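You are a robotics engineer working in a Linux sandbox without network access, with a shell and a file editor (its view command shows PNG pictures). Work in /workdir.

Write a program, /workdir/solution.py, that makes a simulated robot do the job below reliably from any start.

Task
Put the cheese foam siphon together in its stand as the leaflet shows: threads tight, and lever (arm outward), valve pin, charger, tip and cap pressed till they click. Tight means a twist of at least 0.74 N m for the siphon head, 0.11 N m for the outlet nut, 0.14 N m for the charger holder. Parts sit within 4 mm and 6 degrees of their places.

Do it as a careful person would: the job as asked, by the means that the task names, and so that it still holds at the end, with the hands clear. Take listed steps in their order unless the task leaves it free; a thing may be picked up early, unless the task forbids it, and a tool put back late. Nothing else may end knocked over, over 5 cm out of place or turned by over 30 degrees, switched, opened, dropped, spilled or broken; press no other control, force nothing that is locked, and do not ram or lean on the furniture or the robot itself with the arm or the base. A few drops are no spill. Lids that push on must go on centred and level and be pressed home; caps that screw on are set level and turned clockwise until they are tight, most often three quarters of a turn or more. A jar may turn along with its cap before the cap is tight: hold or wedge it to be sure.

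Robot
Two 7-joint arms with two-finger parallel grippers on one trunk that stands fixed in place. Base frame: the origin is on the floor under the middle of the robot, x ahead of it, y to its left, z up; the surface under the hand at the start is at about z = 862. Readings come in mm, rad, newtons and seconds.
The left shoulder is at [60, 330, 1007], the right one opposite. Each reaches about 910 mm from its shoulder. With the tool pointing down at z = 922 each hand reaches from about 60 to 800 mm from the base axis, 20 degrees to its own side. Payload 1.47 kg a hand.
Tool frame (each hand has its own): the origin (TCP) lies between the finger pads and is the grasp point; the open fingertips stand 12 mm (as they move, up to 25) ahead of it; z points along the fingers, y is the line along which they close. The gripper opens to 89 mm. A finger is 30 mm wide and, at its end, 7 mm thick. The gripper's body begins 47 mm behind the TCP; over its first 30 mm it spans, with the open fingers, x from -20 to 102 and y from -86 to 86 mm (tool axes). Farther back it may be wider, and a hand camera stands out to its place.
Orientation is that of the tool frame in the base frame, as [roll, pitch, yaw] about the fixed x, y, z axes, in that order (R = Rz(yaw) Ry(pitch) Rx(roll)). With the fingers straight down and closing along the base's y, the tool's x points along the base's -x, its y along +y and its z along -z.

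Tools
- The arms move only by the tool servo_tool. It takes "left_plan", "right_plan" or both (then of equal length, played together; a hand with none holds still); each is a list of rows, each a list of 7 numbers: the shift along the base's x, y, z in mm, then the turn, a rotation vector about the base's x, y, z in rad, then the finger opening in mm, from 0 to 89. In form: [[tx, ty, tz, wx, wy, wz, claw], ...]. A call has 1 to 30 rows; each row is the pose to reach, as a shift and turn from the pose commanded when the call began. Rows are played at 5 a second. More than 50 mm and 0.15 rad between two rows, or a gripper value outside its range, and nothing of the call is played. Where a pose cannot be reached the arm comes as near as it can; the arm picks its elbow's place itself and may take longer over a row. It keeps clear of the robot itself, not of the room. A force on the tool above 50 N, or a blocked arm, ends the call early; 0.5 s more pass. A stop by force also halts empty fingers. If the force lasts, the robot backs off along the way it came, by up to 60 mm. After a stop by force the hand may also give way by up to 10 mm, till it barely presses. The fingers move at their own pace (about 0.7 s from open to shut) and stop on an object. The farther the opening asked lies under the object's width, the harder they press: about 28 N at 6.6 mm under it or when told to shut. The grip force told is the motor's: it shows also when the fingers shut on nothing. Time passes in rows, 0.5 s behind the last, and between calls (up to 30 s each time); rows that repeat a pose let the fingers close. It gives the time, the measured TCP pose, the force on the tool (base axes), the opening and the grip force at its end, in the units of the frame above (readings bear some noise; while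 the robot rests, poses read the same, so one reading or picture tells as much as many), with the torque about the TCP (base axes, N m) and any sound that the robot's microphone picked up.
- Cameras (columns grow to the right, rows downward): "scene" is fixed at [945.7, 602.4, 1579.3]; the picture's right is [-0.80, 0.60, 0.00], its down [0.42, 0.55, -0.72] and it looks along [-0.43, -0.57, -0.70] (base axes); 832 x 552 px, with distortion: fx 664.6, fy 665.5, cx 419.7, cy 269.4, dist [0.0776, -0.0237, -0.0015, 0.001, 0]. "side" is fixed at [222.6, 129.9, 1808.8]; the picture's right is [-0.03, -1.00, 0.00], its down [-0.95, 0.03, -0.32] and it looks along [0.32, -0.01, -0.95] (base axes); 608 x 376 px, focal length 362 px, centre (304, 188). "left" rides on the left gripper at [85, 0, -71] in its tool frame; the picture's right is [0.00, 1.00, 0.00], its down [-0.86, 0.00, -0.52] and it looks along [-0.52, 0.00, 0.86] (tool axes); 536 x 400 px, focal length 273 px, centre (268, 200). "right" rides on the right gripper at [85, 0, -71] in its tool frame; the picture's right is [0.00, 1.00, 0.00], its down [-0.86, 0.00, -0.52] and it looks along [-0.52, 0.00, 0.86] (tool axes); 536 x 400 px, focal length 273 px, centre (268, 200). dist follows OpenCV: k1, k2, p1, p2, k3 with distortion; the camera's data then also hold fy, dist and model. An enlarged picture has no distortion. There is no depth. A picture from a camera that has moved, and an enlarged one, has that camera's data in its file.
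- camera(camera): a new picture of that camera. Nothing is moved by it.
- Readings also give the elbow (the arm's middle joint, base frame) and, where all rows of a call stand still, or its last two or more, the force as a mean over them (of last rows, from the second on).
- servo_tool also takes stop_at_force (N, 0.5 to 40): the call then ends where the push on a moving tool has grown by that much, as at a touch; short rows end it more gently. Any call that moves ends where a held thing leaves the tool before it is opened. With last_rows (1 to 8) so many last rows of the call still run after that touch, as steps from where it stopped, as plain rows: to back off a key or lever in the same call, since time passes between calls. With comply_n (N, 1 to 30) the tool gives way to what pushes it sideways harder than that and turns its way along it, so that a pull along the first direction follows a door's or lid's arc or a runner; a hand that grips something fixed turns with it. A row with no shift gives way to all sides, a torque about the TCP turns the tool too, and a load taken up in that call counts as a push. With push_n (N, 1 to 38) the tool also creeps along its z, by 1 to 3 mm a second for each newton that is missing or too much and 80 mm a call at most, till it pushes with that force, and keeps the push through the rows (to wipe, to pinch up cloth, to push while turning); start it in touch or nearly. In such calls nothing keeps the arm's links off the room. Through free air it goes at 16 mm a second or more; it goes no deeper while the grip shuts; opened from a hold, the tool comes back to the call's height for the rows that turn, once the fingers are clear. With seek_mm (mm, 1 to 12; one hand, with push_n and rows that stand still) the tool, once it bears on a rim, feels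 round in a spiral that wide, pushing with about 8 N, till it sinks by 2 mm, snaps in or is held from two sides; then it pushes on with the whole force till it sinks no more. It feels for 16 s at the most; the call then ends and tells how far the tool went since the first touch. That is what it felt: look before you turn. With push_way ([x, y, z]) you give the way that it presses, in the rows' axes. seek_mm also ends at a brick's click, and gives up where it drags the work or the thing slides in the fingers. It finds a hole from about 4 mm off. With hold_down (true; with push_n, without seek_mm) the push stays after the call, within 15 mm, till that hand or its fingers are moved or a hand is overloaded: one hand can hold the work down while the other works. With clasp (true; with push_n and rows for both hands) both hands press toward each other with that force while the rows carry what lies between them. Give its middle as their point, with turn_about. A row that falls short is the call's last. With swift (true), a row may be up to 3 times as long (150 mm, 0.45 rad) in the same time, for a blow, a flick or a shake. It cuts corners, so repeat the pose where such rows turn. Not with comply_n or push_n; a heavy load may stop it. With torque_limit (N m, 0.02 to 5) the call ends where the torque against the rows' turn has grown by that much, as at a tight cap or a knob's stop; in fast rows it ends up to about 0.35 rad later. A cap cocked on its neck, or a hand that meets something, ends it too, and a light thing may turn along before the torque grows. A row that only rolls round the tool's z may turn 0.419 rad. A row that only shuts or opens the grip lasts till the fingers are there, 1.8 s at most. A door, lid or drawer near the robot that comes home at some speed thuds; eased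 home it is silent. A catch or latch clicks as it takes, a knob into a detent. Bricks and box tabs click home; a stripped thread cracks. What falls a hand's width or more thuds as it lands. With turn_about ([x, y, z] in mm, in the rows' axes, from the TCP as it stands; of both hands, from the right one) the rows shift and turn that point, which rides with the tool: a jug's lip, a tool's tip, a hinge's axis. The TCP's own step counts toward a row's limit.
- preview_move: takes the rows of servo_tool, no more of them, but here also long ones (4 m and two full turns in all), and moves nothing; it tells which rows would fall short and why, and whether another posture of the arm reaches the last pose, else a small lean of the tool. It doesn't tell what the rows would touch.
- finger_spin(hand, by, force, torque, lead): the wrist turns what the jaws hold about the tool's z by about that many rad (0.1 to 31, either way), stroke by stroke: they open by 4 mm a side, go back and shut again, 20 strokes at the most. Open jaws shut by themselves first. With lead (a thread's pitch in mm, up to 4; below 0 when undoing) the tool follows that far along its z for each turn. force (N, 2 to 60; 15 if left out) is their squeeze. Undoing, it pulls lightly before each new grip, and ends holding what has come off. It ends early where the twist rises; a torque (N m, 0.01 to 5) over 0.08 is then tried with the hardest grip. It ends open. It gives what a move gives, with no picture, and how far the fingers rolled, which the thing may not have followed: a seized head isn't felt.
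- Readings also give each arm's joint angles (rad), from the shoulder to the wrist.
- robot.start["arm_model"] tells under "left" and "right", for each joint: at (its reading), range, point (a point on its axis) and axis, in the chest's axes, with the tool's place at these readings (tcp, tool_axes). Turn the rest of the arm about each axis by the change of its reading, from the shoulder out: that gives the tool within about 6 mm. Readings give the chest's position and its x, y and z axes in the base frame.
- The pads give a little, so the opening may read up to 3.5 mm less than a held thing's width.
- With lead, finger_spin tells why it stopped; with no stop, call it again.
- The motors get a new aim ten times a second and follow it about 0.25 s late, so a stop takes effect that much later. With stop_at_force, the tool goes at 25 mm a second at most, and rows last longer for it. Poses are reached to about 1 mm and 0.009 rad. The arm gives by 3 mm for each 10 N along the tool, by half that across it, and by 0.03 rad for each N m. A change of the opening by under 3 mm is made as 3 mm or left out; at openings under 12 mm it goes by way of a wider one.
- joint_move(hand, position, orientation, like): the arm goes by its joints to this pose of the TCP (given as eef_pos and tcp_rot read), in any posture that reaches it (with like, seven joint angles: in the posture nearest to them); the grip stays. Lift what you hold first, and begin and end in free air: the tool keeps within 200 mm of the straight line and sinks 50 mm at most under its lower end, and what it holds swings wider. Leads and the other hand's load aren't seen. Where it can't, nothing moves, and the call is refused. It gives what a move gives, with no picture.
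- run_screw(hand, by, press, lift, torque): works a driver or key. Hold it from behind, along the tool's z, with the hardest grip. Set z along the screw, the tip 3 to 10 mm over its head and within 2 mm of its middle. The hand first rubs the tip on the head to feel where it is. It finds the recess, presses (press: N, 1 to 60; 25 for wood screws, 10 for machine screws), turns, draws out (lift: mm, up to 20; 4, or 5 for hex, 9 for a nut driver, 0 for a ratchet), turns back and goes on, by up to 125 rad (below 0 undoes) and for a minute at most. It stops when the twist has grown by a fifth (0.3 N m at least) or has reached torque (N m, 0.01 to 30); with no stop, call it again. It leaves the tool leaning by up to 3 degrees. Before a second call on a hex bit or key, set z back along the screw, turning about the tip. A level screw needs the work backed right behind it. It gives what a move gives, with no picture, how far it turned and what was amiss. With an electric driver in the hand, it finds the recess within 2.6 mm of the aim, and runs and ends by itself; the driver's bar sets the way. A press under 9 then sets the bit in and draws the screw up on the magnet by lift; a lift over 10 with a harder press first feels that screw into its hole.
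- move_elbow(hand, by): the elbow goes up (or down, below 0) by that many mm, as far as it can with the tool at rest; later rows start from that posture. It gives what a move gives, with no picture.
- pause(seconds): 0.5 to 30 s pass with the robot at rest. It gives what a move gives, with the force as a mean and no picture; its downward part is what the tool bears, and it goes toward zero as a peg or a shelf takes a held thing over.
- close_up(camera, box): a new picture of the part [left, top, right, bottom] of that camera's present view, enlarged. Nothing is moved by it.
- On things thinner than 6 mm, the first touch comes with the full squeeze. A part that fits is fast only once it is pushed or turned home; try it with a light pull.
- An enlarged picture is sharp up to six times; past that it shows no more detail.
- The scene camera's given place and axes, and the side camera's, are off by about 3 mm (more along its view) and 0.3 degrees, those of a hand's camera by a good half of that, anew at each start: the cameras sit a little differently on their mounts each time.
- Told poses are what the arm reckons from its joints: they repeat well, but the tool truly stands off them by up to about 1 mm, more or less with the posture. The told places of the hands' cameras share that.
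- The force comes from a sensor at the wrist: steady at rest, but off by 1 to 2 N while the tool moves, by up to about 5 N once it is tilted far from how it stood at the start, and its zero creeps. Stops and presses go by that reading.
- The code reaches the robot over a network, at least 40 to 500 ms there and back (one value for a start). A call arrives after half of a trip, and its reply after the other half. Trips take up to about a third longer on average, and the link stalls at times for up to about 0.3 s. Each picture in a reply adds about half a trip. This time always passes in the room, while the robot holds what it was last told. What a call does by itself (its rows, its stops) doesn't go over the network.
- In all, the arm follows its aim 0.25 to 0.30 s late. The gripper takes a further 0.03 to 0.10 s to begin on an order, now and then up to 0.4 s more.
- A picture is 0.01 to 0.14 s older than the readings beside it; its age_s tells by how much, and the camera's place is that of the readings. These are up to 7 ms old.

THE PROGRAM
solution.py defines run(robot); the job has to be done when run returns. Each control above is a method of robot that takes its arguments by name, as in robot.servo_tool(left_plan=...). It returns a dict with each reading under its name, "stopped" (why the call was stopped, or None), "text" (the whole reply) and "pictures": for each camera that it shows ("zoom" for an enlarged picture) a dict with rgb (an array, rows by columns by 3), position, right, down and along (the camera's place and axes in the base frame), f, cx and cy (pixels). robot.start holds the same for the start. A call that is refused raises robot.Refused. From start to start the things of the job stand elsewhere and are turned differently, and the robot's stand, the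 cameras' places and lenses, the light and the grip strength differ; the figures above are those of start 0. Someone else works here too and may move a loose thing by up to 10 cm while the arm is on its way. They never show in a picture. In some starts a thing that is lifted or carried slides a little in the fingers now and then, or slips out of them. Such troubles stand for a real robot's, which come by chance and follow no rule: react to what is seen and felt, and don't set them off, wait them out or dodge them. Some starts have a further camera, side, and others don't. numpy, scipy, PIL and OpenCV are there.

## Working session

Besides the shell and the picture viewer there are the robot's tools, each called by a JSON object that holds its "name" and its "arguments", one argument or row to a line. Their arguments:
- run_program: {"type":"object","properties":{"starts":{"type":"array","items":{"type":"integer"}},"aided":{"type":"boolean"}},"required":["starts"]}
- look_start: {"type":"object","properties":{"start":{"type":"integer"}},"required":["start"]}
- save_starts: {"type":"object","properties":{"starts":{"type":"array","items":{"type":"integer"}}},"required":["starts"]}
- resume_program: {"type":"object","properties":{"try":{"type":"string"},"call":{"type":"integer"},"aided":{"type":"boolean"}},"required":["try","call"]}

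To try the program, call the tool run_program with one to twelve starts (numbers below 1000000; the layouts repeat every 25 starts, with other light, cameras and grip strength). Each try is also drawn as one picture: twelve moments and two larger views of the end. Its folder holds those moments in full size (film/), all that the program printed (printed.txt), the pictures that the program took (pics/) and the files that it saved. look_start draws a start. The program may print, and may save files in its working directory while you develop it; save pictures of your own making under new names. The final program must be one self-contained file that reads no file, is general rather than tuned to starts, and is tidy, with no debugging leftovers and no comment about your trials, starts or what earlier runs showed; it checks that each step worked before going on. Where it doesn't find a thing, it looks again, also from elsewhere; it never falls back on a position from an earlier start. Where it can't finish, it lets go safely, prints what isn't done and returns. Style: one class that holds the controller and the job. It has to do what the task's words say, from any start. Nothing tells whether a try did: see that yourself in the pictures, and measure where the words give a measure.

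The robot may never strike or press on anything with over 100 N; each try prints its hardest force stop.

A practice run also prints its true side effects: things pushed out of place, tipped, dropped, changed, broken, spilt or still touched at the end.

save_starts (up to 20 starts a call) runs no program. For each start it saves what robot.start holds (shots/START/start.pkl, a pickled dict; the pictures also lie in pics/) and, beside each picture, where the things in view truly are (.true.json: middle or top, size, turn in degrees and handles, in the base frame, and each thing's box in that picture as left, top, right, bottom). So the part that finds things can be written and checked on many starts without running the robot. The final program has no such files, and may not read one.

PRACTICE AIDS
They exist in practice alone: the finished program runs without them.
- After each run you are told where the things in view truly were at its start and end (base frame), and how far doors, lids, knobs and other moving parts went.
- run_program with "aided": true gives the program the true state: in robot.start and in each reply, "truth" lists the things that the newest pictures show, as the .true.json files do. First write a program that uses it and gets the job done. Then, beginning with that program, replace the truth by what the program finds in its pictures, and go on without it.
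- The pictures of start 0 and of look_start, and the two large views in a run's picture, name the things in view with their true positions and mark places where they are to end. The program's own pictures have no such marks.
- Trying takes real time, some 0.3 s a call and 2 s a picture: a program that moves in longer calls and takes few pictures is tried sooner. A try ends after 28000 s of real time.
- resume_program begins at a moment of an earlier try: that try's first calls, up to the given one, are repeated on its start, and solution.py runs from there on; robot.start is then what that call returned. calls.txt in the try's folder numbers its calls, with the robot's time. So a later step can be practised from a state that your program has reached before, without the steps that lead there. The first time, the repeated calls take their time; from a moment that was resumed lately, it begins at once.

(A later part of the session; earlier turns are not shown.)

```bash
cd /workdir; cat src/7_set.py src/8_fasten.py
```

```text
    # ------------------------------------------------------------------ setting parts in

    def adjust(self, sightings, priors):
        """The poses that suit all sightings at once, from priors (name: pose, spread); each view may be a bit off."""
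        views = list({id(sighting["view"]) for sighting in sightings})
        count = 6 * len(priors) + 3 * len(views)
        normal, pull = np.eye(count), np.zeros(count)
        for sighting in sightings:
            name, view, seen = sighting["name"], sighting["view"], sighting["pose"]
            pose, spread = priors[name]
            points, pivot = carry(seen, sighting["points"]), self.middle(name, seen)
            levers = self.levers(view, points, sighting["normals"], pivot)
            misses = (sighting["targets"] - dot(self.project(view, points), sighting["normals"])
                      + levers @ np.r_[pivot - self.middle(name, pose), twist(pose, seen)])
            rows = np.zeros((len(points), count))
            rows[:, 6 * list(priors).index(name) + np.arange(6)] = levers @ spread
            rows[:, 6 * len(priors) + 3 * views.index(id(view)) + np.arange(3)] = 0.8 * levers[:, :3]
            normal += rows.T * sighting["weights"] @ rows
            pull += rows.T * sighting["weights"] @ misses
        moves = np.linalg.solve(normal, pull)
        return {name: displaced(pose, self.extent(name)[0], spread @ moves[6 * i:6 * i + 6])
                for i, (name, (pose, spread)) in enumerate(priors.items())}

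    def move_built(self, name, pose):
        """Note that this built part has the pose, and that the others have gone along."""
        change = pose @ inverse(self.poses[name])
        for other in self.built:
            self.poses[other] = change @ self.poses[other]

    def fit_turn(self, views, turns):
        """Find by which of these turns the bosses, with what sits on them, suit the views; tells whether they show."""
        head = self.poses.pop("head")
        group = {"bosses": head, **{name: self.poses[name] for name in self.built[5:]}}
        spread = np.diag([1.5, 1.5, 0.5, 0.002, 0.002, 0.1])
        fits = [[self.sight(view, {name: spin @ pose for name, pose in group.items()}, spread) for view in views]
                for spin in head @ turn(Z, turns) @ inverse(head)]
        best = max(max(fits, key=lambda fit: sum(map(SCORE, fit))), key=SCORE)
        self.poses["head"] = head
        if best["score"] > 0.3:
            self.move_built("head", head @ turn(twist(head, best["pose"]) * Z))
        return best["score"] > 0.3

    def measure(self, name, pose, spread, views):
        """Fit the siphon and a part at about this pose to the views; returns the part's pose and how well both fit."""
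        parent = SEATS[name][0]
        priors = {parent: (self.poses[parent], np.diag([2, 2, 1, 0.004, 0.004, 0.06 * (parent == "head")])),
                  name: (pose, spread)}
        scores = []
        for share in (1.0, 0.35, 0.0):
            built = {other: self.poses[other] for other in (parent, *self.built[-5:]) if other != name}
            self.shown_at(name, pose)
            pairs = [[self.sight(view, group, np.diag([0.6] * 3 + [0] * 3) + share * priors[first][1])
                      for first, group in ((parent, built), (name, {name: pose}))] for view in views]
            scores = [[sighting["score"] for sighting in pair] for pair in pairs]
            poses = self.adjust([sighting for pair in pairs for sighting in pair if sighting["score"] > SHOWN], priors)
            self.move_built(parent, poses[parent])
            pose = poses[name]
        self.shown_at(name, pose)
        return pose, np.sort(scores, 0)[-2:].mean(0)

    def shown_at(self, name, pose):
        """Note the pose of a part, in a hand or not."""
        for hand, load in self.held.items():
            if load and load[0] == name:
                self.held[hand] = name, inverse(self.tool(hand)) @ pose
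                return
        self.poses[name] = pose

    def observe(self, hand, name, point, radius, earlier):
        """A view of a part and its seat by this hand's camera, from another side than the earlier views; or None."""
        scene = self.scene()
        azimuth, elevation = grid(circle(18), (0.3, 0.55, 0.8))
        sides = 2.5 * sum(np.cos(azimuth - bearing(place(view["pose"]) - point)) ** 4 for view in earlier) + 0 * azimuth
        for i, eye in enumerate(point + 190 * heading(azimuth, elevation)):
            for thing in (name, SEATS[name][0]):
                points = carry(scene[thing], self.sketch(thing, scene[thing], eye)[0])
                points = points[np.argsort(size(points - point))[:30]]
                others = {other: scene[other] for other in (name, *self.built) if other != thing}
                sides[i] += 3 * np.mean(self.hand_cut(points, eye, self.stance(OTHER[hand]))
                                        | self.hidden(points, eye, others))
            sides[i] += 0.7 * (self.mat_margin(point + (point - eye) * (point[2] - MAT_Z) / (eye[2] - point[2])) < 20)
        side, distance, roll, rise = grid(np.arange(len(sides)), (175, 235), circle(8), (0.05, 0.3))
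        tools = self.aim(hand, point, azimuth[side], elevation[side], distance, roll, rise)
        if self.opening(hand) < 80:
            self.nudge(hand, claw=89)
        if self.reach(hand, tools, sides[side] + distance / 100, room=14) is None:
            return None
        return self.shoot(hand, point, radius)

    def gather(self, hand, name, point, radius, views, count):
        """Add so many views by this hand's camera to the views."""
        for _ in range(count):
            view = self.observe(hand, name, point, radius, views)
            views = views + [view] * (view is not None)
        return views

    def offset(self, name, pose):
        """The shift and the turn that would bring a part from this pose onto its seat."""
        seat = self.seat(name)
        rotation = twist(pose, seat) if name == "lever" else np.cross(axis(pose), Z)
        return place(seat) - place(pose), rotation

    def seated(self, name, pose):
        """A part's pose on its seat, turned about the upright as in this pose."""
        return shift(place(self.seat(name))) @ turn(Z, bearing(axis(pose, 0)))

    def steer(self, hand, off, **options):
        """Bring the held part in line with its seat, but for this shift."""
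        name, within = self.held[hand]
        pose = self.tool(hand) @ within
        by, rotation = self.offset(name, pose)
        goal = displaced(pose, np.zeros(3), np.r_[by + off, rotation]) @ inverse(within)
        return self.slide(hand, goal, **options)

    def height(self, hand):
        """How far the held part is above its seat."""
        name, within = self.held[hand]
        return -self.offset(name, self.tool(hand) @ within)[0][2]

    def slips(self, hand):
        """Poses that the held part may have: as it was taken, slid down, or (the lever) rolled about its arm."""
        name, within = self.held[hand]
        pose = self.tool(hand) @ within
        sinks = np.arange(0, np.clip(self.height(hand) - SEATS[name][3], 1, 0.6 * self.extent(name)[1]), 5)
        if name != "lever":
            return shift(0, 0, -sinks) @ pose
        sink, roll = grid(sinks[:2], sorted(0.12 * np.arange(-4, 5), key=abs))
        arm = shift(ARM_END) @ turn(Y, ARM_SLANT)
        return pose @ arm @ shift(0, 0, -sink) @ turn(Z, roll) @ inverse(arm)

    def measure_held(self, hand, views):
        """See how the held part sits in the fingers and over its seat; tells whether the siphon and the part show."""
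        name, within = self.held[hand]
        narrowing = self.opening(hand) / WIDTHS[name] if name in SQUASHED else 1
        squash = inverse(within) @ np.diag([1, narrowing, 1, 1]) @ within
        axes = np.kron(np.eye(2), self.tool(hand)[:3, :3])
        spreads = [axes @ np.diag([2.5 * play, 1, 2.5 * play, 0.03, 0.1 * play, 0.03]) @ axes.T for play in (1, 3)]
        if SEATS[name][0] == "head" and views[1:]:
            self.fit_turn(views[1:], 0.22 * np.arange(-2, 3))
        starts = self.slips(hand) @ squash
        doubts = 0.05 * (np.arange(len(starts)) > 0)
        scores = [np.mean([self.sight(view, {name: start}, spreads[0])["score"] for view in views]) for start in starts]
        before, fits = self.poses, []
        for spread, i in itertools.product(spreads, np.argsort(doubts - scores)[:3]):
            self.poses = dict(before)
            pose, fit = self.measure(name, starts[i], spread, views)
            fits.append({"worth": fit[1] - doubts[i] - 0.01 * len(fits), "fit": fit, "pose": pose, "poses": self.poses})
            if fit[1] > 0.45:
                break
        best = max(fits, key=WORTH)
        self.poses, shown = best["poses"], best["fit"] > (SHOWN, SHOWN + 0.1 * (name == "lever"))
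        self.held[hand] = name, inverse(self.tool(hand)) @ best["pose"] @ inverse(squash) if shown[1] else within
        return shown

    def line_up(self, hand):
        """Bring the held part just over its seat, and see to it that it is in line; tells whether it is."""
        name, within = self.held[hand]
        depth = SEATS[name][3]
        by, rotation = self.offset(name, self.scene()[name])
        if size(by[:2]) > 12 or size(rotation) > 0.15:
            routes, options = self.ways_in(name, within)
            self.park(OTHER[hand])
            if name == "lever":
                routes, options["room"] = routes[:1], -2
            if self.reach(hand, routes, **options) is None:
                return False
        hover = 40 if name == "bottle" else 12
        if self.steer(hand, (depth + hover) * Z, pace=6, stop_at_force=5)["stopped"]:
            self.nudge(hand, 8 * Z)
        if not self.holds(hand):
            return False
        point, radius = place(self.seat(name)) + (depth + hover - 2) * Z, max(WIDTHS[name] / 2 + hover + 6, 34)
        views = self.gather(OTHER[hand], name, point, radius, [self.shoot(hand, point, radius)], 2)
        siphon_shows, part_shows = self.measure_held(hand, views)
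        if not siphon_shows:
            self.nudge(hand, 30 * Z)
            self.park(hand)
            self.find_siphon()
        elif part_shows and size(self.offset(name, self.scene()[name])[1]) < 0.15:
            return not self.steer(hand, (depth + 3) * Z, pace=4, stop_at_force=5)["stopped"] and self.holds(hand)
        return False

    def lower(self, hand):
        """Ease the held part into its seat, trying to each side if it meets the rim; tells whether it is in."""
        name = self.held[hand][0]
        end = 3.5 if name in ("sieve", "gasket") else 0
        for aside in 1.3 * np.r_[[0 * Z], heading(2 * circle(5))]:
            self.steer(hand, aside + self.height(hand) * Z, pace=1, stop_at_force=5)
            self.nudge(hand, (end - self.height(hand)) * Z, pace=1.3, stop_at_force=7 if name in CLICKING[1:] else 4)
            if not self.holds(hand):
                break
            if self.height(hand) < np.clip(SEATS[name][3] - 2.5, end + 2, 10):
                return True
            self.nudge(hand, 4 * Z)
        return False

    def find_siphon(self):
        """Look for the stand anew; what is built has gone along with it."""
        name = "tower" if "bottle" in self.built else "stand"
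        built = {part: self.poses.pop(part) for part in self.built}
        moved = shift(place(self.poses.pop(name) - built["stand"]) * (X + Y)) if self.hunt([name]) else np.eye(4)
        self.poses.update({part: moved @ pose for part, pose in built.items()})
        self.site = place(self.poses["stand"])

    def set_in(self, hand):
        """Set the held part into its seat and let it go; tells whether it is there, having fallen in or not."""
        name = self.held[hand][0]
        self.clicks = 0
        for _ in range(3):
            if self.line_up(hand) and self.lower(hand):
                if name in CLICKING[1:]:
                    self.nudge(hand, -(self.height(hand) + 4) * Z, pace=1, stop_at_force=25)
                self.let_go(hand, slip=self.seat(name)[:3, :3] @ OFF_THE_ARM * (name == "lever"))
                self.poses[name] = self.seated(name, self.poses[name])
                self.built.append(name)
                return True
            self.nudge(hand, 10 * Z)
            if not self.holds(hand):
                self.nudge(hand, 30 * Z)
                return self.fell_in(name)
        self.nudge(hand, SEATS[name][3] * Z)
        self.put_down(hand)
        return False

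    def sits(self, name):
        """See from two sides whether a built part is in its place; one that is gone gives None and is forgotten."""
        pose, (middle, reach) = self.poses[name], self.extent(name)
        hand = max(HANDS, key=lambda hand: size(place(self.tool(hand) - pose)))
        self.park(OTHER[hand])
        views = self.gather(hand, name, carry(pose, middle), max(reach + 12, 34), [], 2)
        spread = np.diag([1, 1, 3, 0.05, 0.05, 0.08])
        if name == "lever":
            pose = max(pose @ turn(Z, np.arange(-9, 10) * 0.14),
                       key=lambda guess: sum(self.sight(view, {name: guess}, spread)["score"] for view in views))
        seen, fit = self.measure(name, pose, spread, views)
        by, rotation = self.offset(name, seen)
        if fit[1] < SHOWN or by[2] > 2.6:
            self.built.remove(name)
            del self.poses[name]
            return None
        self.poses[name] = self.seated(name, seen)
        return bool(size(by) < 3.5 and size(rotation) < 0.1)

    def fell_in(self, name):
        """See whether a part that is missing has fallen into its seat."""
        self.poses[name] = self.seat(name)
        self.built.append(name)
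        return self.sits(name) is not None

    # ------------------------------------------------------------------ screwing and pressing

    def holds_on_bottle(self, name):
        """Routes to hold the bottle from the side, and the options to rate them with."""
        height, lean, depth, spin = grid((58, 70, 82, 94), (1.25, 1.42, 1.57), (7, 12), circle(36))
        grips = (shift(place(self.poses["bottle"])) @ shift(0, 0, height) @ turn(Z, spin) @ turn(Y, -lean)
                 @ turn(X, np.pi) @ shift(0, 0, depth - tip_ahead(WIDTHS["bottle"])))
        camera = carry(grips, box_corners(hand_boxes(0)[8:9])) - place(self.crowns(name)[0])
        swept = np.stack([0 * camera[..., 0], size(camera[..., :2]), -camera[..., 2]], -1).reshape(-1, 3)
        gaps = box_distance(swept, hand_boxes(WIDTHS[name] + 10)).reshape(len(grips), -1).min(1)
        return grips[:, None] @ shift(0, 0, (-70, -35, 0)), {
            "costs": np.clip(6 - gaps, 0, 15) / 3 + 2 / depth, "opening": 89, "room": 4, "ignore": self.built[1:]}

    def steady(self, hand, name):
        """Hold the bottle while a part is screwed on; tells whether the hand has it."""
        routes, options = self.holds_on_bottle(name)
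        self.nudge(hand, claw=89)
        index = self.reach(hand, routes, **options)
        if index is None:
            return False
        self.slide(hand, routes[index, -1], pace=5, stop_at_force=6)
        self.nudge(hand, claw=0)
        return abs(self.opening(hand) - WIDTHS["bottle"]) < 4

    def crowns(self, name):
        """Tool poses to turn a built part from above."""
        level = CROWN[name] + tip_ahead(WIDTHS[name])
        return shift(place(self.poses[name]) + level * Z) @ turn(Z, circle(24)) @ turn(X, np.pi)

    def crown(self, hand, name, stroke):
        """Put the open fingers round a built part from above; returns how much of the stroke there is room for."""
        self.nudge(hand, claw=WIDTHS[name] + 10)
        for angle in (stroke, stroke / 2, stroke / 4):
            steps = np.r_[shift(0, 0, [-45]), turn(Z, np.linspace(0, -1.05 * angle, 9))]
            index = self.reach(hand, self.crowns(name)[:, None] @ steps, ignore=(name, *PARTS[1:5]), room=-4)
            if index is not None:
                goal = self.crowns(name)[index]
                self.slide(hand, goal @ shift(0, 0, -30))
                self.centre(hand, name)
                goal[:2, 3] = self.poses[name][:2, 3]
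                return 0 if self.slide(hand, goal, pace=5, stop_at_force=6)["stopped"] else angle
        return 0

    def centre(self, hand, name):
        """See from this hand just where a built part stands; tells whether it is seen."""
        group = {other: self.poses[other] for other in (name, *self.built[3:])}
        view = self.close_look(hand, name, group[name])
        sighting = self.sight(view, group, np.diag([2, 2, 0.1, 0.002, 0.002, 0.06]))
        if sighting["score"] > 0.3:
            self.move_built(name, sighting["pose"])
        return sighting["score"] > 0.3

    def torque(self, hand):
        return self.state[hand + "_ft_torque"][2]

    def roll(self, hand, angle, **options):
        """Roll the downward tool round its own z; the angle counts as seen from above."""
        return self.nudge(hand, rotation=angle * Z, **{"swing": 0.4, **options})

    def wind(self, hand, name, stroke):
        """Turn the part between the fingers clockwise, stroke by stroke, till it is tight; tells whether it is."""
        start, gap = self.joints(hand)[6], self.opening(hand)
        for count in range(1, int(36 / -stroke)):
            idle = self.torque(hand)
            self.nudge(hand, claw=0)
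            reply = self.roll(hand, stroke, by=0.35 * stroke * Z, swing=0.4 if count * stroke > -12 else 0.2,
                              torque_limit=max(0.3 * TIGHT[name], 0.1))
            twists = [self.torque(hand)]
            if reply["stopped"] or twists[0] - idle > 0.08:
                while len(twists) < 16 and twists[-1] - idle < 1.2 * TIGHT[name] + 0.05:
                    self.roll(hand, -0.03)
                    twists.append(self.torque(hand))
            self.nudge(hand, claw=gap)
            reached = max(twists) - (idle + self.torque(hand)) / 2
            if reached > 1.05 * TIGHT[name] + 0.03:
                print(f"The {name} is tight at {reached:.2f} N m.")
                return True
            self.roll(hand, (self.joints(hand)[6] - start) * JOINT_SIGNS[hand][6])
        return False

    def screw(self, name):
        """Screw a part tight with one hand while the other holds the bottle; tells whether it is tight."""
        routes, options = self.holds_on_bottle(name)
        hand = min(HANDS, key=lambda hand: self.effort(OTHER[hand], routes, **options)
                   + self.effort(hand, shift(45 * Z) @ self.crowns(name), ignore=self.built))
        self.park(hand)
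        stroke = self.steady(OTHER[hand], name) and self.crown(hand, name, STROKE)
        tight = stroke and self.wind(hand, name, stroke)
        self.nudge(hand, 45 * Z, pace=15)
        self.let_go(OTHER[hand], 70)
        return tight and (name != "head" or self.read_turn(hand))

    def read_turn(self, hand):
        """See from this hand how the head's bosses stand; tells whether they are seen."""
        return self.fit_turn([self.close_look(hand, "head", self.poses["head"])], circle(24))

    def turn_siphon(self, hand, angle):
        """Turn head and bottle in the stand with this hand; tells whether they stand as wanted."""
        room = self.crown(hand, "head", angle / np.ceil(abs(angle) / 2))
        if not room:
            return False
        count = round(angle / room)
        gap = self.opening(hand)
        for stroke in range(count):
            if stroke:
                self.nudge(hand, rotation=-angle / count * Z)
            self.nudge(hand, claw=0)
            self.nudge(hand, rotation=angle / count * Z)
            self.nudge(hand, claw=gap)
        self.poses["head"] = self.poses["head"] @ turn(Z, angle)
        self.nudge(hand, 55 * Z)
        return self.read_turn(hand)

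    def face(self, hand, within):
        """Turn the siphon so that this hand can set the lever on, and the outlet is easy to get at."""
        routes, options = self.ways_in("lever", within)
        head = self.poses["head"]
        outlet_away = np.cos(bearing(-axis(head, 0)) + circle(24) - bearing(place(head)))
        index = self.foresee(hand, routes, costs=0.5 * outlet_away + 0.4 * (circle(24) > 0), **options)[0][1]
        if index:
            nearer = min(HANDS, key=lambda hand: size(self.shoulder[hand] - place(head)))
            self.park(OTHER[nearer])
            self.turn_siphon(nearer, wrap(circle(24)[index]))

    def lever_swings(self, beyond):
        """Routes that take the loose lever from above and swing its arm outward, and by this angle beyond."""
        grips = shift(28.5, 0, tip_ahead(8) - 5) @ turn(Z, circle(2)) @ turn(X, np.pi)
        start, goal = self.poses["lever"] @ grips, self.seat("lever") @ turn(Z, beyond) @ grips
        return np.stack([shift(45 * Z) @ start, start, goal], 1)

    def point_lever(self):
        """See whether the loose lever's arm points outward, and swing it there if not; tells whether it does."""
        beyond, swung = 0.0, False
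        for allowed in (0.04, 0.04, 0.05, 0.06, 0.07):
            if self.sits("lever") is None:
                break
            short = self.offset("lever", self.poses["lever"])[1][2]
            if abs(short) < allowed:
                return True
            beyond = np.clip(beyond + 0.7 * short * swung, -0.15, 0.15)
            hand, index = self.bring(self.lever_swings(beyond), 26, ignore=("lever",), room=0)
            if index is None:
                break
            self.centre(hand, "head")
            _, start, goal = self.lever_swings(beyond)[index]
            swung = not self.slide(hand, start, pace=5, stop_at_force=5)["stopped"]
            if swung:
                self.nudge(hand, claw=0)
                self.slide(hand, goal, pace=2, swing=0.07, torque_limit=0.5)
            self.let_go(hand)
        return False

    def press(self, name):
        """Press a part home from above with shut fingers; tells whether it bears a hard push down on its seat."""
        top = place(self.seat(name)) + (PROFILES[name][-1][1] + tip_ahead(0)) * Z
        spin, aside = grid(circle(24), (0, -8, 8))
        tools = shift(top) @ turn(Z, spin) @ turn(X, np.pi) @ shift(aside, 0, 0)
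        routes = shift(0, 0, (45, 0)) @ tools[:, None]
        hand, index = self.bring(routes, 0, costs=abs(aside) / 30, ignore=(name,), room=1)
        if index is None:
            return False
        before = place(self.seat(name))
        self.centre(hand, "head")
        goal = shift(place(self.seat(name)) - before) @ tools[index]
        self.slide(hand, shift((SEATS[name][3] + 2) * Z) @ goal, pace=5, stop_at_force=5)
        self.slide(hand, shift(-2 * Z) @ goal, pace=1.5, stop_at_force=4)
        for push in (14, 26, 38):
            self.nudge(hand, rest=5, push_n=push)
        home = self.force(hand)[2] > 33 and self.tool(hand)[2, 3] < goal[2, 3] + (4 if self.clicks else 1.5)
        if home:
            print(f"The {name} is pressed home, {'with' if self.clicks else 'without'} a click.")
        self.nudge(hand, (SEATS[name][3] + 35 + 0.7 * self.force(hand)[2]) * Z, pace=15)
        return home
```

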